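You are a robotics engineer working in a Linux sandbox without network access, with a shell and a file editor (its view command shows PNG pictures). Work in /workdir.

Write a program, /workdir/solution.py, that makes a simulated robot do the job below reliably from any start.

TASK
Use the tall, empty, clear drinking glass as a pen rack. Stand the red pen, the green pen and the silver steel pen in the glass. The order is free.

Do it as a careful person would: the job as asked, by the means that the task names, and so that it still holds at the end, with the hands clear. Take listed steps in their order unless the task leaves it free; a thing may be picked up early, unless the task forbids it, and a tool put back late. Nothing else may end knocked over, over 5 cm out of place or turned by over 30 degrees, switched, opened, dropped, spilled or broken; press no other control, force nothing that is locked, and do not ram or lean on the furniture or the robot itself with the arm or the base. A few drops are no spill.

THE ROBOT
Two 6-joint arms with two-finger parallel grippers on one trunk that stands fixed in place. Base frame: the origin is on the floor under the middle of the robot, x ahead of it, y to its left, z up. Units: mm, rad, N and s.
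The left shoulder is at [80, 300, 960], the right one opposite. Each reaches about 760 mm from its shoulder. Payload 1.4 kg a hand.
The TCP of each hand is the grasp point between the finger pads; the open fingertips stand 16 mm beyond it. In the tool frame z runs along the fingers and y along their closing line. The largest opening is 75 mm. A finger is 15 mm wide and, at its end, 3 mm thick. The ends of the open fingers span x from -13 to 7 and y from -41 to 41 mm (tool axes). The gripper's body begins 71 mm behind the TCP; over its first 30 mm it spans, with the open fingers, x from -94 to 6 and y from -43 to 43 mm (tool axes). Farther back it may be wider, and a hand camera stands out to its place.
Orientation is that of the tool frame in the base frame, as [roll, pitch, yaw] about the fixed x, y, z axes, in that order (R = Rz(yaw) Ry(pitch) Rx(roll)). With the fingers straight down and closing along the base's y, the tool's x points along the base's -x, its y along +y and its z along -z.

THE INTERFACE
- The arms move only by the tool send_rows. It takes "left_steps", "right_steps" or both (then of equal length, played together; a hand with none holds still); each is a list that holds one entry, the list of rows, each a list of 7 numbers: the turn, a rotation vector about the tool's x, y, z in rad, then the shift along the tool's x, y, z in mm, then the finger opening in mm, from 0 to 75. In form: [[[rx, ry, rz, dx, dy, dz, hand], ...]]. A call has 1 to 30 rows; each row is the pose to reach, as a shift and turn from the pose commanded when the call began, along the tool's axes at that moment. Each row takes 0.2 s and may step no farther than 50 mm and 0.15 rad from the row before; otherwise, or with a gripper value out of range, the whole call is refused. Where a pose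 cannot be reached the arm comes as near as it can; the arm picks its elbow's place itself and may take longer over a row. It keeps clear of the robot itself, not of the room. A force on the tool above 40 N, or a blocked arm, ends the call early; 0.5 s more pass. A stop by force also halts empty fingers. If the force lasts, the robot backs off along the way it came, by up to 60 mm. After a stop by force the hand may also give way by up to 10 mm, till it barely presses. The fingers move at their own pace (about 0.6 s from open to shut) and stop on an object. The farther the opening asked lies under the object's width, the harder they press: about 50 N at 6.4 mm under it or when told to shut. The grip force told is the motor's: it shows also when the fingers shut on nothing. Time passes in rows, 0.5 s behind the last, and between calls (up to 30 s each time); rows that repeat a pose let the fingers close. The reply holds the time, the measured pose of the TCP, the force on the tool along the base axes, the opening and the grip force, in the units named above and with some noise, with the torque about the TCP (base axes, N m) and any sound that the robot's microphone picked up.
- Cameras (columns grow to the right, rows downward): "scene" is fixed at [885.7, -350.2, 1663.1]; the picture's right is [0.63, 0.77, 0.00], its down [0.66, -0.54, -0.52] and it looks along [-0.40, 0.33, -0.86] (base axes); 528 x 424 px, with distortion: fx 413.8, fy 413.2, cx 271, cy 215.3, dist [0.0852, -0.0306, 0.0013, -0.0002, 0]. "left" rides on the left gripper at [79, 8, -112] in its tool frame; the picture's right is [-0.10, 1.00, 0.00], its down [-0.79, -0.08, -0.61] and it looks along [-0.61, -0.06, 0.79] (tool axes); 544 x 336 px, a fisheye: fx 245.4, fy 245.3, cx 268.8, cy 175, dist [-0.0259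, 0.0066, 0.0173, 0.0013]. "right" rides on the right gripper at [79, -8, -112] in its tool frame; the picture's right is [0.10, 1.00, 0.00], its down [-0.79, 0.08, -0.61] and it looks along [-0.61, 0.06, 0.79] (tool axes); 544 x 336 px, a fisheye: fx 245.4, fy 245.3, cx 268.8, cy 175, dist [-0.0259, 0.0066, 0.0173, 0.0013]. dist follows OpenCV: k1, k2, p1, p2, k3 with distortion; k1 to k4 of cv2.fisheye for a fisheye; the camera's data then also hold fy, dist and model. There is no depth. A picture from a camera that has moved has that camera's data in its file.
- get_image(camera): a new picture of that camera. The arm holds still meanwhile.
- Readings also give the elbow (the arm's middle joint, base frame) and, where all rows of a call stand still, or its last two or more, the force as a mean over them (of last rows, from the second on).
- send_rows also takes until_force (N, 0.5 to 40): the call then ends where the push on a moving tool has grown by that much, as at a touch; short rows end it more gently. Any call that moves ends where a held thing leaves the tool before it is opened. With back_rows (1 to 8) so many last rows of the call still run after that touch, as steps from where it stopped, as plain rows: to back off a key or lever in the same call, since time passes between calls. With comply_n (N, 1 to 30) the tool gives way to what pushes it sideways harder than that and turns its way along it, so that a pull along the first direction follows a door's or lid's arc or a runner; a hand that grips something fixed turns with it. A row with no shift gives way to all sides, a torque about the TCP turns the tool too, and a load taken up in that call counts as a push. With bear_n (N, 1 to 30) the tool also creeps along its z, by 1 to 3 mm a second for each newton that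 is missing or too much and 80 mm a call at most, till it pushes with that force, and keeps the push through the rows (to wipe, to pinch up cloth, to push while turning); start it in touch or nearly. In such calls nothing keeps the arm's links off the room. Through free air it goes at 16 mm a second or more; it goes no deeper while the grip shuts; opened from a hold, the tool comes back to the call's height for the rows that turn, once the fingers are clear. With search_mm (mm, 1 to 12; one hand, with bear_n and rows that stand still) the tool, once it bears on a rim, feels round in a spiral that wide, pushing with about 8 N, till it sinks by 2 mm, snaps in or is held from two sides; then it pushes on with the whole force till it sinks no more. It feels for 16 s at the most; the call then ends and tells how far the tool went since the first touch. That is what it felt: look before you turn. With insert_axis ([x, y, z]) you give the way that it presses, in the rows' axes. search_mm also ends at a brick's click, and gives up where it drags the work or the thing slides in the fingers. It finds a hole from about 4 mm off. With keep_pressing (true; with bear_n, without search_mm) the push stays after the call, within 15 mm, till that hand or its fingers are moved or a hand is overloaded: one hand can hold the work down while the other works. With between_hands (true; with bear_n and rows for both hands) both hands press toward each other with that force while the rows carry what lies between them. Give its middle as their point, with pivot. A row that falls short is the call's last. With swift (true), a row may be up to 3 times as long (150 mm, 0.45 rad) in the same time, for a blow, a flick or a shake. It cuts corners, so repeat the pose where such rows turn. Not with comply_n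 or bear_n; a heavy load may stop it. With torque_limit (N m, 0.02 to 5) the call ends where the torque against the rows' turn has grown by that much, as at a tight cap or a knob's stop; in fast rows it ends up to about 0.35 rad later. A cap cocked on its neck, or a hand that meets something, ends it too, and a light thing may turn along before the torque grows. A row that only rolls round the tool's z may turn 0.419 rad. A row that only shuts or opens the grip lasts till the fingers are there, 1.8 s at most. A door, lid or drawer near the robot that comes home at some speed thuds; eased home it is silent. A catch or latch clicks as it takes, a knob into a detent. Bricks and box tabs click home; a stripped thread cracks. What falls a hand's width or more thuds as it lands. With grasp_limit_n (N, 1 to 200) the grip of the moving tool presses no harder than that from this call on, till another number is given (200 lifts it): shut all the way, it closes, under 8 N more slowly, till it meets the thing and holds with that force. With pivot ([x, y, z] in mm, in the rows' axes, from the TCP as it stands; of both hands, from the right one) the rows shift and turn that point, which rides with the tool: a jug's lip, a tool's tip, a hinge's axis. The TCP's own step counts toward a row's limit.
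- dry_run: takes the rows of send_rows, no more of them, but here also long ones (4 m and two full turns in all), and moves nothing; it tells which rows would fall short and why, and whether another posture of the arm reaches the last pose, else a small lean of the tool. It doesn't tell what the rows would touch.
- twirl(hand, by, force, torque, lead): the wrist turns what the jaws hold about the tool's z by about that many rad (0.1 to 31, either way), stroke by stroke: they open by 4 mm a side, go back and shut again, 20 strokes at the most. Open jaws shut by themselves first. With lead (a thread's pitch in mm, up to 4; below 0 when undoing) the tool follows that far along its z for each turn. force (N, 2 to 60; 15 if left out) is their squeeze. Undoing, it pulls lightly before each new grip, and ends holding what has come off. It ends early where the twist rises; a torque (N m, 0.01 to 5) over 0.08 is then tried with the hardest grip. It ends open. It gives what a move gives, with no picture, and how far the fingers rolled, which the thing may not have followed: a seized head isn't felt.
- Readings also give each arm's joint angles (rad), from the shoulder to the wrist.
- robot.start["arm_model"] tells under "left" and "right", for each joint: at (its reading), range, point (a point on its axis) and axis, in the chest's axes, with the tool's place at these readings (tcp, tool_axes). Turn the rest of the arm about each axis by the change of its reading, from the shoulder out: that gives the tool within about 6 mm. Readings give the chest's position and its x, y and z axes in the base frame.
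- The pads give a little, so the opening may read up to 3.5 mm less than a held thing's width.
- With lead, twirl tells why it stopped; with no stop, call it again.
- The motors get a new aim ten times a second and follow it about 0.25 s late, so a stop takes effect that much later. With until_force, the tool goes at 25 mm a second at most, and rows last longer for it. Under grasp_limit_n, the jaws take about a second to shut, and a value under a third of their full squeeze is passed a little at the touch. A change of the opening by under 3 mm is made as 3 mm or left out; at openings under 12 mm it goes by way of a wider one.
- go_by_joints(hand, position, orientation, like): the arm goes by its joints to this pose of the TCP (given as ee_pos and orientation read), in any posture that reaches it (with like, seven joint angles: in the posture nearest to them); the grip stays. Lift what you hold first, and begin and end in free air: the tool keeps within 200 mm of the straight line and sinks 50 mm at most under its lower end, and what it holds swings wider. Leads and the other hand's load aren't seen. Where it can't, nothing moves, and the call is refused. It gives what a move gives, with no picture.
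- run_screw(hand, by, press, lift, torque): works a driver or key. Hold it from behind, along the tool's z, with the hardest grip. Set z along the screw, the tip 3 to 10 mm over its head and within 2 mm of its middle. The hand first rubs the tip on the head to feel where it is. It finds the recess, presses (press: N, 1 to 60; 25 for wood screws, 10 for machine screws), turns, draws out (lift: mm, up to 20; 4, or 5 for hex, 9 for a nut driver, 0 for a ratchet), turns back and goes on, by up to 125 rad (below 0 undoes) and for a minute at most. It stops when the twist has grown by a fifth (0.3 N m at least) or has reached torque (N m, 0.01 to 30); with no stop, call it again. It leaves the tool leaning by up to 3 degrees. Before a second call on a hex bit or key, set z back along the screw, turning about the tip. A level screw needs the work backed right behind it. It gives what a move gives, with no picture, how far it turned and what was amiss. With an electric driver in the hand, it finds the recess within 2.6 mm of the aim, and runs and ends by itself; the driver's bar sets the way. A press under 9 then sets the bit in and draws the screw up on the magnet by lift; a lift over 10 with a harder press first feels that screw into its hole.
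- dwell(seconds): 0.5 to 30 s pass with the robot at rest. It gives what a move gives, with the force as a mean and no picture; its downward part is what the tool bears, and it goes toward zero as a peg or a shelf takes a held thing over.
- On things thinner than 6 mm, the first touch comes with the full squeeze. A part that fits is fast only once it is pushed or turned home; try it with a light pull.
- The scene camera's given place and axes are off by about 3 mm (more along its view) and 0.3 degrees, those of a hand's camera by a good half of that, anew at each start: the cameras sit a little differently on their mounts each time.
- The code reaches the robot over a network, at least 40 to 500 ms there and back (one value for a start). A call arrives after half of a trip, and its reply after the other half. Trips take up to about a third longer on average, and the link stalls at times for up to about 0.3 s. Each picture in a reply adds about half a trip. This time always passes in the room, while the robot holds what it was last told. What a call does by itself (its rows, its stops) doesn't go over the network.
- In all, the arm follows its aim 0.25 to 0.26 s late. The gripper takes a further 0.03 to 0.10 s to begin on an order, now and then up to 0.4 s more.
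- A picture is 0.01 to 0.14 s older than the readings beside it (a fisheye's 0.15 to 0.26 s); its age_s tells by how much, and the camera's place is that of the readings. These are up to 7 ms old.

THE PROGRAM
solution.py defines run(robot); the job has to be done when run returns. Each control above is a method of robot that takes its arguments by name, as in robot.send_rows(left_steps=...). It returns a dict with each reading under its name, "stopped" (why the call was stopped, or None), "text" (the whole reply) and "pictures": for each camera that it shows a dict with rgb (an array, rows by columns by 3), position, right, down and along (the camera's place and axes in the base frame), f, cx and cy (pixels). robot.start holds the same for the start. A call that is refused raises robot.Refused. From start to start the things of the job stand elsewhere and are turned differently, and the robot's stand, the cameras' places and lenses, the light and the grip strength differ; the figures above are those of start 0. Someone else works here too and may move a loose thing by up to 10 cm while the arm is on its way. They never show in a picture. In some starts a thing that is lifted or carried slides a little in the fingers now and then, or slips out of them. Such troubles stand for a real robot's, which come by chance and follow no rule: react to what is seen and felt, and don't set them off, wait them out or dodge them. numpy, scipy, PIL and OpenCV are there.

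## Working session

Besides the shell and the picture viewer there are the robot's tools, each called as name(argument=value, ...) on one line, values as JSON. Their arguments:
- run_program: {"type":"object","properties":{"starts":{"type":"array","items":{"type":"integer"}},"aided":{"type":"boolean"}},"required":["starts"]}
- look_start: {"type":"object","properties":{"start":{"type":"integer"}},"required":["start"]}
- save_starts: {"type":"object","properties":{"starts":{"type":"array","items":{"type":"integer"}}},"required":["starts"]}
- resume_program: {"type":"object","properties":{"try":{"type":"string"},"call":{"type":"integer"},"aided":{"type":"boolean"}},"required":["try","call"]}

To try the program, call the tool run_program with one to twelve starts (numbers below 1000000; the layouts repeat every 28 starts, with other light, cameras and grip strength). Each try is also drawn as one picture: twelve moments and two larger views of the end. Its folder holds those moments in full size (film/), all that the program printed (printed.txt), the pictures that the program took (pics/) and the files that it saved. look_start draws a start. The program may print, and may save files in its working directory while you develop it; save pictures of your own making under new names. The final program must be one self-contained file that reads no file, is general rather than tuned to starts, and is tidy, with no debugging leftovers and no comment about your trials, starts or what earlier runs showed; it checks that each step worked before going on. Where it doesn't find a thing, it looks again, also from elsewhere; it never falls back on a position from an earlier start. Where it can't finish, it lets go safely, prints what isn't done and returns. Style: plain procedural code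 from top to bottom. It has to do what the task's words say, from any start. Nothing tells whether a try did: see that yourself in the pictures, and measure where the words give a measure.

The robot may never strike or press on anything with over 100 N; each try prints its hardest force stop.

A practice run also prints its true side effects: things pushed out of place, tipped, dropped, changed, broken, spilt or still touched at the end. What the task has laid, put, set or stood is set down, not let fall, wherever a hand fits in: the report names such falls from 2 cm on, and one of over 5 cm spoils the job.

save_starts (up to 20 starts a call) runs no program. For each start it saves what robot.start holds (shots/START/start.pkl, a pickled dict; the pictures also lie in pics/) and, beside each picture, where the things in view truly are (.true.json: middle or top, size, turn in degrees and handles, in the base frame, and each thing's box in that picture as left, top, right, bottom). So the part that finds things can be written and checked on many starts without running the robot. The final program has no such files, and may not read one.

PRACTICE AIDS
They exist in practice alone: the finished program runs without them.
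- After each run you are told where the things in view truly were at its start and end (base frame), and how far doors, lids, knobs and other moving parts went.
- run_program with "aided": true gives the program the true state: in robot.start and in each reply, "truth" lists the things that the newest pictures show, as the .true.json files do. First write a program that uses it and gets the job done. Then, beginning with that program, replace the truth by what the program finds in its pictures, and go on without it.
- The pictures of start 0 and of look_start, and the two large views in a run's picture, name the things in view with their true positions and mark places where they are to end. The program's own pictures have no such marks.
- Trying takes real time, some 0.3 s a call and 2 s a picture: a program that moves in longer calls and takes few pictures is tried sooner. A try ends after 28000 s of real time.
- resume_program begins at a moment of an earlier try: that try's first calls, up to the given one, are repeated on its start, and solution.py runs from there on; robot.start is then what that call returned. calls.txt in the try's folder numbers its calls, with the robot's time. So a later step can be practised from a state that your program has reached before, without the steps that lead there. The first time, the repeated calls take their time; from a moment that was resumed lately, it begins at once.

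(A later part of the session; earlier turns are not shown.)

```bash
cd /workdir && cat src/d_plan* src/e_move*
```

```text
# ---------------------------------------------------------------- planning

def grasp_pose(spot, yaw, lean, roll):
    """The tool over a lying pen: x toward yaw, fingers leaning that way, rolled about the pen."""
    rot = turn(2, yaw) @ turn(0, np.pi + roll) @ turn(1, lean)
    return at_height(spot, TABLE + PEN_RADIUS) - on_held_pen(lean, 0)[..., 2:] * rot[..., 2], rot


def pinch_spot(grasp, pen):
    """Where and at what yaw the fingers take a lying pen, so that grasp["ahead"] of its length lies ahead of them."""
    yaw = pen["yaw"] + grasp["flip"]
    return pen["xy"] + heading(yaw) * (PEN_LENGTH[grasp["name"]] / 2 - grasp["ahead"]), yaw


def hover_offset(rot):
    return 32 * UP - 14 * rot[..., 2]


def grasp_cost(world, name, hand, spot, yaw, lean, roll):
    """How awkward it is to pinch or lay a pen at these spots; infinite where it can't be done."""
    pos, rot = grasp_pose(spot, yaw, lean, roll)
    q, room = inverse(hand, pos, rot)
    room = np.minimum(room, inverse(hand, pos + hover_offset(rot), rot)[1])
    inside = (spot - world["corner"]).min(-1)
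    usable = (room > 5) & (inside > -8)
    gap = np.zeros(len(spot))
    gap[usable] = clearance(*arm_balls(hand, q[usable]), posts_of(world))
    for other, pen in world["lying"].items():
        if other != name:
            gap = np.minimum(gap, gap_to_segment(spot, *pen_ends(other, pen)) - 16)
    cost = 0.12 * (roll / DEG)**2 + 1.5 * (np.maximum(16 - room, 0) + np.maximum(24 - gap, 0) + np.maximum(14 - inside, 0))
    return np.where(usable & (gap > 6), cost, np.inf)


def footing(glass, down):
    """Where a pen along `down` stands on the glass's floor if it passes the rim off centre, on the side that it leans to."""
    slope = down[..., :2] / down[..., 2:]
    return at_height(glass + 18 * unit(slope) - (RIM - FLOOR) * slope, FLOOR)


def plan_entry(world, hand, lean, ahead):
    """The easiest way for this hand to lead a pen into the glass, leaning away from those that are in it.

    Gives the cost, the tool's orientation, the way that the pen leans, and how far above the glass's
    floor the pen has to be let go for the fingers to stay off the rim.
    """
    glass, tip = world["glass"], on_held_pen(lean, ahead)
    toward = glass - BASE[hand][:2]
    swerve, bearing, slant = combinations(np.arange(-30, 31, 10) * DEG, np.arange(0, 360, 30) * DEG, np.array([7, 13, 19]) * DEG)
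    yaw = np.arctan2(toward[1], toward[0]) + swerve
    way = heading(yaw + bearing)
    tilt = Rotation.from_rotvec(slant[:, None] * np.cross(UP, at_height(way, 0))).as_matrix()
    rot = tilt @ turn(2, yaw) @ turn(1, np.pi / 2 + lean)
    low = footing(glass, -tilt[..., 2]) - rot @ tip
    underside = low[:, None] + FINGER_UNDERSIDE @ np.swapaxes(rot, 1, 2)
    over_rim = abs(norm(underside[..., :2] - glass) - RIM_RADIUS) < 6
    lift = np.where(over_rim, RIM + 1 - underside[..., 2], 0).max(1).clip(0)
    room = gap = np.inf
    for pos in (at_height(glass, RIM + 55) - rot @ tip, low + lift[:, None] * UP):
        q, spare = inverse(hand, pos, rot)
        room = np.minimum(room, spare)
        gap = np.minimum(gap, clearance(*arm_balls(hand, q), posts_of(world, with_glass=False)))
    cost = (0.1 * abs(swerve) + 0.6 * (slant - 7 * DEG)) / DEG + 1.2 * np.maximum(lift - 3, 0)
    cost += 1.5 * np.maximum(20 - room, 0) + np.maximum(35 - gap, 0)
    cost += 3 * (2 - len(world["standing"])) * np.maximum(-way[:, 0], 0)
    for leaning in world["standing"].values():
        cost += 10 * np.maximum(way @ leaning + 0.3, 0) + 30 * np.maximum(-heading(yaw) @ leaning - 0.7, 0)
    cost[(room < 5) | (gap < 12) | (lift > 28)] = np.inf
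    best = np.argmin(cost)
    return {"cost": cost[best], "rot": rot[best], "way": way[best], "lift": lift[best]}


def standing_grasps(world, name, xy, yaw):
    """For pens lying at xy: the cost and (side, flip, lean, roll) of the best grasp that can stand each one up."""
    best, grasps = np.full(len(xy), np.inf), np.zeros((len(xy), 4))
    for hand in SIDE:
        for lean in np.arange(0, 31, 5) * DEG:
            entry = plan_entry(world, hand, lean, PEN_LENGTH[name] - END_GRIP[name])["cost"]
            for flip, roll in zip(*combinations([0, np.pi], np.arange(-12, 13, 4) * DEG)) if np.isfinite(entry) else ():
                spot = xy - heading(yaw + flip) * (PEN_LENGTH[name] / 2 - END_GRIP[name])
                cost = entry + grasp_cost(world, name, hand, spot, yaw + flip, lean, roll)
                better = cost < best
                grasps[better] = SIDE[hand], flip, lean, roll
                best[better] = cost[better]
    return best, grasps


def free_places(world, name):
    """Places (xy, yaw) on the near part of the table where a pen may be laid, and the cost of going on from each."""
    x, y, yaw = combinations(world["corner"][0] + np.arange(35, 170, 22), np.arange(-300, 380, 25), np.arange(0, 180, 15) * DEG)
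    xy = np.c_[x, y]
    body = xy[:, None] + heading(yaw)[:, None] * np.linspace(-0.5, 0.5, 9)[:, None] * PEN_LENGTH[name]
    free = (body > world["corner"] + 26).all((1, 2))
    for post, radius, _ in posts_of(world):
        free &= norm(body - post).min(1) > radius + 40
    for other, pen in world["lying"].items():
        if other != name:
            free &= gap_to_segment(body, *pen_ends(other, pen)).min(1) > 40
    xy, yaw = xy[free], yaw[free]
    cost = standing_grasps(world, name, xy, yaw)[0]
    cost = np.where(np.isfinite(cost), np.minimum(cost, 100), 100 + 0.3 * norm(xy - xy[np.argmin(cost)]))
    return np.vstack([xy, xy]), np.r_[yaw, yaw + np.pi], np.r_[cost, cost]


def plan_laying(world, grasp, places):
    """The cost and the tool's pose for laying a held pen at the best of these places."""
    name, (xy, yaw, onward) = grasp["name"], places
    spot = xy + heading(yaw) * (PEN_LENGTH[name] / 2 - grasp["ahead"])
    rolls = np.array([-12, 0, 12]) * DEG
    costs = onward + [0.5 * grasp_cost(world, name, grasp["hand"], spot, yaw, grasp["lean"], roll) for roll in rolls]
    i, j = np.unravel_index(np.argmin(costs), costs.shape)
    return costs[i, j], grasp_pose(spot[j], yaw[j], grasp["lean"], rolls[i])


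def plan_fetching(world, name):
    """The best grasp with which a lying pen can be brought to a handier place."""
    pen, half = world["lying"][name], PEN_LENGTH[name] / 2
    places = free_places(world, name)
    flip, lean, roll, shift = combinations([0, np.pi], np.arange(-45, 31, 5) * DEG, np.arange(-20, 21, 5) * DEG,
                                           np.linspace(-1, 1, 5) * (half - 28))
    spot = pen["xy"] + heading(pen["yaw"] + flip) * shift[:, None]
    grasps = []
    for hand in SIDE:
        costs = grasp_cost(world, name, hand, spot, pen["yaw"] + flip, lean, roll) + 0.1 * (abs(lean / DEG) + abs(shift))
        for i in np.argsort(costs)[:min(20, np.isfinite(costs).sum())]:
            grasp = {"name": name, "hand": hand, "flip": flip[i], "lean": lean[i], "roll": roll[i],
                     "ahead": half - shift[i], "fetch": True}
            grasps.append({**grasp, "cost": costs[i] + plan_laying(world, grasp, places)[0]})
    return min(grasps, key=lambda grasp: grasp["cost"], default={"cost": np.inf})


def plan_grasp(world, name):
    """The grasp that takes a lying pen straight to the glass or, where that is much harder, one that fetches it."""
    pen = world["lying"][name]
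    (cost,), ((side, flip, lean, roll),) = standing_grasps(world, name, pen["xy"][None], np.array([pen["yaw"]]))
    grasp = {"name": name, "hand": "left" if side > 0 else "right", "flip": flip, "lean": lean, "roll": roll,
             "ahead": PEN_LENGTH[name] - END_GRIP[name], "fetch": False, "cost": cost}
    if np.isinf(cost) or (cost > 45 and name not in world["fetched"]):
        fetching = plan_fetching(world, name)
        if fetching["cost"] + 20 < cost:
            return fetching
    return grasp


def plan_watching(world, hand, working_poses, viewpoints):
    """A pose from which this hand's camera sees the glass's mouth, clear of the working arm and unlike other views."""
    mouth = at_height(world["glass"], RIM + 20)
    toward = mouth - BASE[hand]
    yaw, distance, dip = combinations(np.arctan2(toward[1], toward[0]) + np.arange(-40, 41, 10) * DEG,
                                      np.arange(320, 561, 30), np.array([26, 34, 42]) * DEG)
    sight = at_height(heading(yaw) * np.cos(dip)[:, None], -np.sin(dip))
    rot = turn(2, yaw) @ turn(1, np.pi / 2 + dip + 20 * DEG)
    camera = mouth - distance[:, None] * sight
    q, room = inverse(hand, camera - rot @ HAND_CAMERA, rot)
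    balls = arm_balls(hand, q, held_balls(None))
    gap = clearance(*balls, posts_of(world))
    for pose in working_poses:
        gap = np.minimum(gap, gap_between(*balls, *arm_balls(OTHER[hand], inverse(OTHER[hand], *pose)[0])) - 25)
    to_bottle = world["bottle"] - world["glass"]
    cost = 0.15 * distance + 0.5 * np.maximum(70 - gap, 0) + 50 * (sight @ working_poses[-1][1][:, 2])**2
    cost += 0.4 * np.maximum(75 - abs(heading(yaw + np.pi / 2) @ to_bottle), 0)
    for viewpoint in viewpoints:
        likeness = sight @ unit(mouth - viewpoint)
        cost += 50 * likeness**2 + 150 * likeness**12
    cost[(room < 10) | (gap < 35)] = np.inf
    best = np.argmin(cost)
    if np.isinf(cost[best]):
        raise Setback(f"the {hand} hand has no place to watch from")
    return camera[best] - rot[best] @ HAND_CAMERA, rot[best]


def plan_route(world, hand, start, goal, other_q, grasp):
    """Joint angles along a short way from start to goal that keeps clear of everything, and a pen over the table."""
    def drawn_back(q, rise, pull):
        pos, rot, _ = forward(hand, q)
        via, room = inverse(hand, pos + rise * UP - pull * at_height(heading(q[0]), 0), rot)
        return via if room > 3 else q

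    detours = [(0, 0), (40, 0), (40, -40), (80, 20), (40, 80), (140, 50), (90, 140), (200, 100), (170, 200)]
    other_balls = arm_balls(OTHER[hand], other_q, held_balls(None))
    best_cost, best = np.inf, None
    for first in [drawn_back(start, *detour) for detour in detours]:
        for second in [drawn_back(goal, *detour) for detour in detours]:
            corners = [start, first, second, goal]
            legs = [np.linspace(a, b, int(abs(b - a).max() / 0.04) + 2)[1:] for a, b in zip(corners, corners[1:])]
            path = np.vstack([start] + legs)
            centres, radii = arm_balls(hand, path, held_balls(grasp))
            gap = np.minimum(clearance(centres, radii, posts_of(world)), gap_between(centres, radii, *other_balls) - 15)
            risk = (np.maximum(45 - gap, 0) / 8)**2
            if grasp is not None:
                pen = centres[:, radii == PEN_RADIUS].mean(1)
                risk += np.maximum(50 - (pen[:, :2] - world["corner"]).min(1), 0) / 15
            cost = norm(np.diff(centres, axis=0)).max(-1) @ (1 + risk[1:])
            if gap.min() > min(10, gap[0] - 2, gap[-1] - 2) and cost < best_cost:
                best_cost, best = cost, path
    if best is None:
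        raise Setback(f"there is no clear way for the {hand} hand")
    return best


# ---------------------------------------------------------------- moving

def tool_pose(rig, hand):
    return pose_in(rig["read"], hand)


def joint_angles(rig, hand):
    return inverse(hand, *tool_pose(rig, hand))[0]


def place_of(rig, hand, point):
    """Where a point that is given in tool axes is now."""
    pos, rot = tool_pose(rig, hand)
    return pos + rot @ point


def look(rig, camera):
    reply = rig["robot"].get_image(camera=camera)
    keep(rig, camera, reply)  # DEV
    return prepare(reply["pictures"][camera], camera, rig["read"])


def follow(rig, hand, positions, rotations):
    """Lead the tool through these poses. Rows count from the measured pose, which takes up the joints' lag."""
    pos, rot = tool_pose(rig, hand)
    for first in range(0, len(positions), 30):
        ps, rs = positions[first:first + 30], rotations[first:first + 30]
        turns = Rotation.from_matrix(rot.T @ rs).as_rotvec()
        rows = np.c_[turns, (ps - pos) @ rot, np.full(len(ps), rig["grip"][hand])]
        rig["read"] = rig["robot"].send_rows(**{hand + "_steps": [rows.tolist()]})
        trace(rig, hand, len(rows), (ps[-1] - pos).round(1), (tool_pose(rig, hand)[0] - ps[-1]).round(1))  # DEV
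        if rig["held"][hand] and rig["read"][hand + "_opening"] < PINCHED[0]:
            rig["held"][hand] = None
            raise Setback(f"the pen has slipped out of the {hand} hand")
        if rig["read"]["stopped"]:
            raise Setback(f"the {hand} hand was stopped: {rig['read']['stopped']}")
        pos, rot = ps[-1], rs[-1]


def glide(rig, hand, pos, rot):
    """Move the tool slowly along a straight line."""
    start, start_rot = tool_pose(rig, hand)
    twist = Rotation.from_matrix(start_rot.T @ rot).as_rotvec()
    count = int(max(norm(pos - start) / 12, norm(twist) / 0.06)) + 1
    share = np.arange(1, count + 1)[:, None] / count
    follow(rig, hand, start + share * (pos - start), start_rot @ Rotation.from_rotvec(share * twist).as_matrix())


def nudge(rig, hand, shift):
    pos, rot = tool_pose(rig, hand)
    glide(rig, hand, pos + shift, rot)


def settle(rig, hand, pos, rot):
    """Go to a near pose, closely but for its height."""
    glide(rig, hand, pos, rot)
    for _ in range(2):
        error = pos - tool_pose(rig, hand)[0]
        if norm(error * [1, 1, 0.3]) > 3.5:
            nudge(rig, hand, error * [1, 1, 0.5])


def lower(rig, hand, point, top, goal):
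    """Lower a point of the tool along the line from top to goal; tells whether something held it up on the way.

    The soft arm shows a touch by no longer following. Going from rest, its friction takes up some of the command first.
    """
    overdrive = -12.0
    for _ in range(40):
        here = place_of(rig, hand, point)
        height = here[2] - goal[2]
        if height < 2 or overdrive > 10:
            break
        step = np.clip(height - 34, 6, 6 if overdrive > 0 else 20)
        aim = goal + (top - goal) * np.clip((height - step) / (top[2] - goal[2]), 0, 1)
        nudge(rig, hand, at_height(0.7 * (aim - here)[:2], -step))
        sunk = here[2] - place_of(rig, hand, point)[2]
        overdrive = 0.0 if sunk > 0.35 * step else overdrive + step - sunk
    return overdrive > 10


def withdraw(rig, hand, shift):
    """Raise the tool by this shift, also where it has been pressing down."""
    goal = tool_pose(rig, hand)[0] + shift
    nudge(rig, hand, 20 * UP)
    for _ in range(3):
        rest = goal - tool_pose(rig, hand)[0]
        if rest[2] > 8:
            nudge(rig, hand, rest)


def travel(rig, world, hand, pos, rot):
    """Go to a far pose around whatever stands in the way."""
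    start, (goal, room) = joint_angles(rig, hand), inverse(hand, pos, rot)
    if room < 0:
        raise Setback(f"a pose is out of the {hand} arm's reach")
    if abs(goal - start).max() < 0.08:
        return
    path = plan_route(world, hand, start, goal, joint_angles(rig, OTHER[hand]), rig["held"][hand])
    positions, rotations, _ = forward(hand, path)
    twists = Rotation.from_matrix(np.swapaxes(rotations[:-1], 1, 2) @ rotations[1:]).magnitude()
    rows = np.r_[0, np.cumsum(np.maximum(norm(np.diff(positions, axis=0)) / 32, twists / 0.11) + 1e-6)]
    share = np.linspace(0, 1, int(rows[-1] * 1.2) + 3)[1:]
    eased = rows[-1] * (share - 0.055 * np.sin(2 * np.pi * share))
    follow(rig, hand, *forward(hand, np.stack([np.interp(eased, rows, joint) for joint in path.T], -1))[:2])


def set_grip(rig, hand, opening):
    rig["grip"][hand] = opening
    pos, rot = tool_pose(rig, hand)
    follow(rig, hand, np.array([pos] * 2), np.array([rot] * 2))


def park(rig, world, hand):
    """Take a hand off to its side of the table."""
    rot = turn(2, 0.35 * SIDE[hand]) @ turn(1, np.pi - 0.2) @ turn(2, 0.6 * SIDE[hand])
    travel(rig, world, hand, np.array([310.0, 400.0 * SIDE[hand], 960.0]), rot)
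```

```bash
cd /workdir && cat src/f_job* src/t_collect.py
```

```text
# ---------------------------------------------------------------- looking round

def take_stock(world, cam, found):
    """Add to the world what this picture shows of the things that are not yet in `found`."""
    if cam["model"] != "fisheye":
        world["edges"] = np.where(np.isnan(world["edges"]), find_corner(cam), world["edges"])
    elif "glass" in found:
        cam = aimed_at_glass(cam, world) or cam
    if "bottle" not in found:
        place, score = find_bottle(cam)
        note('bottle', place, score, world['edges'])  # DEV
        if score > BOTTLE_MATCH:
            world["bottle"] = place
            found.add("bottle")
    if "glass" not in found:
        place, score = find_glass(cam, WORK_CENTRE + [60, 0], WORK_REACH, world["bottle"])
        note('glass', place, score)  # DEV
        if score > GLASS_MATCH:
            world["glass"] = place
            found.add("glass")
    corner = np.where(np.isnan(world["edges"]), WORK_CENTRE - WORK_REACH, world["edges"])
    for name in ("red", "green", "steel"):
        if name not in found:
            pen = search_table(cam, world, name, corner)
            note(name, pen)  # DEV
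            if pen["score"] > PEN_MATCH + 0.15 * (name in world["standing"]):
                world["lying"][name] = pen
                world["standing"].pop(name, None)
                found.add(name)
    # Where an edge is not seen, the table is only known to reach as far as the things on it.
    things = [pen["xy"] - 10 for pen in world["lying"].values()] + [world["glass"] - FOOT_RADIUS, world["corner"]]
    world["corner"] = np.where(np.isnan(world["edges"]), np.min(things, 0), world["edges"])


def survey(rig, world):
    """Find the things afresh. Where one is missing, look again with each arm elsewhere, and with its camera too."""
    world["lying"], found = {}, set(world["confirmed"])
    for hand in SIDE:
        park(rig, world, hand)
    tag('survey')  # DEV
    scene = look(rig, "scene")
    take_stock(world, scene, found)
    for hand, x, y, yaw in LOOKOUTS:
        if len(found) == len(PEN_LENGTH) + 2:
            break
        tag('lookout')  # DEV
        rot = turn(2, yaw) @ turn(1, np.pi - 25 * DEG)
        rig["grip"][hand] = WIDE
        travel(rig, world, hand, np.array([x, y, 1115.0]) - rot @ HAND_CAMERA, rot)
        for camera in ("scene", hand):
            take_stock(world, look(rig, camera), found)
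        park(rig, world, hand)
    if "glass" not in found:
        raise Setback("the glass is not seen standing on the table")
    return scene


# ---------------------------------------------------------------- picking up and laying down

def look_closely(rig, world, grasp, height_error=0.0):
    """Find a lying pen anew with the camera of the hand that is over it."""
    name, pen = grasp["name"], world["lying"][grasp["name"]]
    cam = shifted_camera(look(rig, grasp["hand"]), height_error * UP)
    seen = find_lying_pen(cam, name, pen["xy"], 45, pen["yaw"] + np.arange(-24, 25, 6) * DEG)
    note('close', seen, seen['xy'] - pen['xy'], (seen['yaw'] - pen['yaw']) / DEG, height_error)  # DEV
    if seen["score"] < PEN_MATCH:
        world["doubts"][name].append(pen["xy"])
        raise Setback(f"the {name} pen is not under the hand")
    world["lying"][name] = seen
    return seen


def pinch_pose(grasp, pen):
    return grasp_pose(*pinch_spot(grasp, pen), grasp["lean"], grasp["roll"])


def pick(rig, world, grasp):
    """Set the open fingertips on the table astride a pen, check their place, pinch the pen and lift it."""
    hand, name = grasp["hand"], grasp["name"]
    planned, rot = pinch_pose(grasp, world["lying"][name])
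    tag('hover ' + name)  # DEV
    rig["grip"][hand] = OPEN
    travel(rig, world, hand, planned + hover_offset(rot), rot)
    settle(rig, hand, planned + hover_offset(rot), rot)
    pen = look_closely(rig, world, grasp)
    for attempt in range(3):
        spot, yaw = pinch_spot(grasp, pen)
        pos, rot = pinch_pose(grasp, pen)
        cost = grasp_cost(world, name, hand, spot[None], np.array([yaw]), grasp["lean"], grasp["roll"])
        if norm(pos - planned) > 22 and np.isinf(cost[0]):
            raise Setback(f"the {name} pen lies too far from where it was seen")
        tag('touch ' + name)  # DEV
        settle(rig, hand, pos + hover_offset(rot), rot)
        touched = lower(rig, hand, np.zeros(3), pos + UP, pos - 14 * UP)
        true_height = pos[2] + OPEN / 2 * abs(np.sin(grasp["roll"]))
        pen = look_closely(rig, world, grasp, touched * (true_height - tool_pose(rig, hand)[0][2]))
        spot, seen_yaw = pinch_spot(grasp, pen)
        along, beside, _ = at_height(spot - place_of(rig, hand, on_held_pen(grasp["lean"], 0))[:2], 0) @ turn(2, seen_yaw)
        note('miss', along, beside, (seen_yaw - yaw) / DEG, touched)  # DEV
        if abs(along) < 4 + 2 * attempt + 6 * grasp["fetch"] and abs(beside) < 7 + attempt and abs(seen_yaw - yaw) < 0.2:
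            break
        withdraw(rig, hand, hover_offset(rot))
    else:
        raise Setback(f"the fingers do not get astride the {name} pen")
    tag('shut ' + name)  # DEV
    for opening in (26.0, 16.0, SHUT):
        set_grip(rig, hand, opening)
    if PINCHED[0] < rig["read"][hand + "_opening"] < PINCHED[1]:
        grasp["ahead"] += along
        rig["held"][hand] = grasp
        del world["lying"][name]
    else:
        set_grip(rig, hand, OPEN)
    withdraw(rig, hand, hover_offset(rot))
    if not rig["held"][hand]:
        raise Setback(f"the fingers have not shut on the {name} pen")


def set_down(rig, hand, pos):
    """Lower the hand toward pos until it touches, let go and withdraw."""
    lower(rig, hand, np.zeros(3), pos + UP, pos - 14 * UP)
    rig["held"][hand] = None
    set_grip(rig, hand, AJAR + 5)
    withdraw(rig, hand, hover_offset(tool_pose(rig, hand)[1]))


def lay(rig, world, grasp):
    """Lay a held pen on the table where it is handy for the next grasp."""
    hand, name = grasp["hand"], grasp["name"]
    tag('lay ' + name)  # DEV
    cost, (pos, rot) = plan_laying(world, grasp, free_places(world, name))
    if np.isinf(cost):
        raise Setback(f"there is no free place for the {name} pen")
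    park(rig, world, OTHER[hand])
    travel(rig, world, hand, pos + hover_offset(rot), rot)
    settle(rig, hand, pos + hover_offset(rot), rot)
    set_down(rig, hand, pos)
    world["fetched"].add(name)


# ---------------------------------------------------------------- standing a pen in the glass

def entry_for(world, grasp):
    """The plan for leading a held pen into the glass, with the tool's pose high over it."""
    entry = plan_entry(world, grasp["hand"], grasp["lean"], grasp["ahead"])
    if np.isinf(entry["cost"]):
        raise Setback(f"the {grasp['name']} pen can't be stood with this grasp")
    pos = at_height(world["glass"], RIM + 55) - entry["rot"] @ on_held_pen(grasp["lean"], grasp["ahead"])
    return {**entry, "pose": (pos, entry["rot"])}


def post_watcher(rig, world, hand, working_poses, viewpoints):
    """Bring a free hand to where its camera watches the glass's mouth."""
    rig["grip"][hand] = WIDE
    travel(rig, world, hand, *plan_watching(world, hand, working_poses, viewpoints))
    set_grip(rig, hand, WIDE)


def view_of_glass(rig, world, camera):
    """A new picture that shows the glass at its known place, or None. The scene camera follows a moved glass."""
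    cam = look(rig, camera)
    if camera != "scene":
        return aimed_at_glass(cam, world)
    near, far = (find_glass(cam, world["glass"], reach, world["bottle"]) for reach in (6, 130))
    note('glass', near[0] - world['glass'], near[1], far[0] - world['glass'], far[1])  # DEV
    if far[1] > GLASS_MATCH + 0.05 and far[1] > near[1] + 0.1:
        world["glass"] = far[0]
        return cam
    return cam if near[1] > GLASS_MATCH - 0.08 else None


def sight_pen(cam, before, *expected, **ranges):
    """A sighting of an upright pen, in what has changed since an earlier picture or else in the picture itself."""
    views = [cam]
    if before is not None and norm(before["position"] - cam["position"]) < 2:
        views.insert(0, changes(cam, before))
    for view in views:
        sighting = find_upright_pen(view, *expected, **ranges)
        note('sighting', view is cam, sighting['offset'] @ sighting['along'], sighting['offset'] @ sighting['across'], sighting['swing'] / DEG, sighting['score'])  # DEV
        if sighting["score"] > UPRIGHT_MATCH:
            return sighting
    return None


def weigh(sightings):
    """The offset of a pen's lower end and of its direction that fit the sightings best, and how unsure the first is."""
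    place, swing = np.eye(3) / 20**2, np.eye(3) / (8 * DEG)**2
    place_sum, swing_sum = np.zeros(3), np.zeros(3)
    for sighting in sightings:
        along, across = (np.outer(sighting[axis], sighting[axis]) for axis in ("along", "across"))
        weight = along / 4**2 + across / 2**2
        place, place_sum = place + weight, place_sum + weight @ sighting["offset"]
        swing, swing_sum = swing + across / (3 * DEG)**2, swing_sum + sighting["across"] * sighting["swing"] / (3 * DEG)**2
    unsure = np.sqrt(np.linalg.eigvalsh(np.linalg.inv(place)).max())
    return np.linalg.solve(place, place_sum), np.linalg.solve(swing, swing_sum), unsure


def measure_pen(rig, world, grasp, tip, down, before):
    """Where a held pen's lower end is and where it points, seen against the glass from two sides or more."""
    hand, watcher, glass = grasp["hand"], OTHER[grasp["hand"]], world["glass"]
    sightings, viewpoints = [], []
    for number, camera in enumerate(("scene", watcher, watcher, watcher)):
        if number > 1:
            post_watcher(rig, world, watcher, [tool_pose(rig, hand)], viewpoints[1:])
        cam = view_of_glass(rig, world, camera)
        if norm(world["glass"] - glass) > 20:
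            raise Setback("the glass has been moved")
        viewpoints.append(place_of(rig, watcher, HAND_CAMERA))
        sighting = cam and sight_pen(cam, before[camera], grasp["name"], tip, down, grasp["flip"])
        if sighting:
            sightings.append(sighting)
        offset, swing, unsure = weigh(sightings)
        if unsure < 9:
            misfit = max(abs((offset - s["offset"]) @ s[axis]) for s in sightings for axis in ("along", "across"))
            note('measured', offset, swing / DEG, unsure, misfit)  # DEV
            if misfit < 11:
                return tip + offset, unit(down + swing)
    raise Setback(f"the {grasp['name']} pen is not seen clearly over the glass")


def centre_pen(rig, world, grasp, entry, before):
    """Bring a held pen's lower end just over the middle of the glass. Gives that end and its direction in tool axes."""
    hand, tip = grasp["hand"], on_held_pen(grasp["lean"], grasp["ahead"])
    down = unit(tip - on_held_pen(grasp["lean"], 0))
    wanted = entry["rot"] @ down
    for attempt in range(4):
        pos, rot = tool_pose(rig, hand)
        seen_tip, seen_down = measure_pen(rig, world, grasp, pos + rot @ tip, rot @ down, before)
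        tip, down = (seen_tip - pos) @ rot, seen_down @ rot
        top = at_height(world["glass"] + 5 * entry["way"], RIM + 25)
        note('centre', seen_tip - top, np.arccos(seen_down @ wanted) / DEG)  # DEV
        if attempt > 0 and norm((seen_tip - top)[:2]) < 6 + attempt and seen_down[2] < -np.cos(26 * DEG):
            return tip, down
        skew = np.cross(seen_down, wanted)
        for share in (1.0, 0.7, 0.4) if norm(skew) > 4 * DEG else ():
            righted = Rotation.from_rotvec(share * skew).as_matrix() @ rot
            if inverse(hand, top - np.outer([0, 120], UP) - righted @ tip, np.array([righted] * 2))[1].min() > 2:
                rot = righted
                break
        settle(rig, hand, top - rot @ tip, rot)
    raise Setback(f"the {grasp['name']} pen does not come to the middle of the glass")


def lead_in(rig, world, grasp, before):
    """Lead a held pen down to the floor of the glass. Gives the way that it leans there."""
    hand, name = grasp["hand"], grasp["name"]
    entry = entry_for(world, grasp)
    tag('above ' + name)  # DEV
    note(entry['way'], entry['lift'], entry['cost'])  # DEV
    travel(rig, world, hand, *entry["pose"])
    settle(rig, hand, *entry["pose"])
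    tip, down = centre_pen(rig, world, grasp, entry, before)
    glass = world["glass"]
    goal = footing(glass, tool_pose(rig, hand)[1] @ down) + (entry["lift"] - 5) * UP
    tag('bottom ' + name)  # DEV
    if lower(rig, hand, tip, at_height(glass + 5 * entry["way"], RIM), goal):
        nudge(rig, hand, 12 * UP)
    height = place_of(rig, hand, tip)[2] - FLOOR
    note('height', height, entry['lift'])  # DEV
    if height > max(entry["lift"] + 8, 18) + 6 * grasp["tries"]:
        raise Setback(f"the {name} pen is held up in the glass")
    seen = any(view_of_glass(rig, world, camera) for camera in ("scene", OTHER[hand]))
    if not seen or norm(world["glass"] - glass) > 20:
        raise Setback(f"the glass is not seen around the {name} pen")
    return entry["way"]


def stand(rig, world, grasp, before):
    """Stand a held pen in the glass and let it go."""
    hand, name = grasp["hand"], grasp["name"]
    for grasp["tries"] in range(3):
        try:
            world["standing"][name] = lead_in(rig, world, grasp, before)
            break
        except Setback as setback:
            print("Once more:", setback)
            tip = place_of(rig, hand, on_held_pen(grasp["lean"], grasp["ahead"]))
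            if norm(tip[:2] - world["glass"]) < 140 and tip[2] < RIM + 45:
                withdraw(rig, hand, (RIM + 55 - tip[2]) * UP)
            if not rig["held"][hand]:
                raise
    else:
        raise Setback(f"the {name} pen does not go into the glass")
    tag('release ' + name)  # DEV
    rig["held"][hand] = None
    set_grip(rig, hand, AJAR)
    withdraw(rig, hand, 65 * UP)


def confirm(rig, world, grasp, before):
    """Take the hand away and see whether the pen stands in the upright glass."""
    name = grasp["name"]
    park(rig, world, grasp["hand"])
    tag('confirm ' + name)  # DEV
    for camera in (OTHER[grasp["hand"]], "scene"):
        cam = view_of_glass(rig, world, camera)
        foot = at_height(world["glass"], FLOOR)
        if cam and sight_pen(cam, before[camera], name, foot, -UP, grasp["flip"], reach=25, sway=44 * DEG):
            world["confirmed"].add(name)
            return


# ---------------------------------------------------------------- the job

def choose_grasp(world):
    """A grasp for the next pen. One that has not been where it was seen waits its turn."""
    for name in sorted(PEN_LENGTH, key=lambda name: len(world["doubts"][name])):
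        if name in world["lying"]:
            grasp = plan_grasp(world, name)
            note(grasp)  # DEV
            if np.isfinite(grasp["cost"]):
                return grasp
            world["doubts"][name].append(world["lying"][name]["xy"])
    raise Setback("no pen lies within reach")


def move_one_pen(rig, world, scene):
    """Stand the next pen in the glass, or bring it to a handier place."""
    grasp = choose_grasp(world)
    if grasp["fetch"]:
        pick(rig, world, grasp)
        lay(rig, world, grasp)
        return
    watcher = OTHER[grasp["hand"]]
    poses = [pinch_pose(grasp, world["lying"][grasp["name"]]), entry_for(world, grasp)["pose"]]
    tag('watch')  # DEV
    post_watcher(rig, world, watcher, poses, [scene["position"]])
    before = {"scene": scene, watcher: look(rig, watcher)}
    pick(rig, world, grasp)
    tag('lifted')  # DEV
    view_of_glass(rig, world, "scene")
    stand(rig, world, grasp, before)
    confirm(rig, world, grasp, before)


def free_hands(rig, world):
    """After a setback, raise a hand that is down at the table, and lay down a pen that is still held."""
    rig["read"] = rig["robot"].dwell(seconds=1.0)
    for hand in SIDE:
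        pos, rot = tool_pose(rig, hand)
        if pos[2] < TABLE + 40:
            withdraw(rig, hand, hover_offset(rot))
        if rig["held"][hand]:
            lay(rig, world, rig["held"][hand])


def run(robot):
    rig = {"robot": robot, "read": robot.start, "grip": dict.fromkeys(SIDE, OPEN), "held": dict.fromkeys(SIDE)}
    world = {"glass": NOWHERE, "bottle": NOWHERE, "edges": np.full(2, np.nan), "corner": NOWHERE,
             "lying": {}, "standing": {}, "confirmed": set(), "fetched": set(),
             "doubts": {name: [] for name in PEN_LENGTH}}
    WORLD[0] = world  # DEV
    for _ in range(16):
        try:
            free_hands(rig, world)
            scene = survey(rig, world)
            if not world["lying"]:
                break
            move_one_pen(rig, world, scene)
        except (Setback, robot.Refused) as setback:
            print("Starting afresh:", setback)
        except Exception:  # DEV
            print(traceback.format_exc()); break  # DEV
    dump()  # DEV
    for name in PEN_LENGTH:
        print(f"The {name} pen stands in the glass." if name in world["confirmed"] else
              f"Not done: the {name} pen is not seen standing in the glass.")


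def truth_of(name):
    T = LOG[-1]['truth']
    g = [np.array(t['centre']) for t in T if 'glass' in t['name']]
    p = [np.array(t['centre']) for t in T if t['name'].endswith('pen') and t['centre'][2] > 900]
    return (g[0] if g else None), (p[0] if p else None)

COUNT = [0]
def measure_pen(rig, world, grasp, tip, down, before):
    hand, watcher = grasp["hand"], OTHER[grasp["hand"]]
    glass = world['glass']
    view_of_glass(rig, world, 'scene'); g1, p1 = truth_of(grasp['name'])
    if norm(world["glass"] - glass) > 20:
        raise Setback("the glass has been moved")
    look(rig, watcher); g, p = truth_of(grasp['name'])
    g = g if g is not None else g1; p = p if p is not None else p1
    new = p + down * PEN_LENGTH[grasp['name']] / 2 - at_height(g[:2] - world['glass'], 0)
    note('true offset', new - tip)
    return new, down


def confirm(rig, world, grasp, before):
    park(rig, world, grasp["hand"])
    tag('confirm ' + grasp['name'])
    look(rig, OTHER[grasp['hand']]); look(rig, 'scene')
    world["confirmed"].add(grasp['name'])


_centre = centre_pen
def centre_pen(rig, world, grasp, entry, before):
    out = _centre(rig, world, grasp, entry, before)
    if grasp['name'] != 'red':
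        hand, watcher = grasp["hand"], OTHER[grasp["hand"]]
        tag('second ' + grasp['name'])
        post_watcher(rig, world, watcher, [tool_pose(rig, hand)], [place_of(rig, watcher, HAND_CAMERA)])
        look(rig, watcher)
    look(rig, grasp['hand'])
    return out
```

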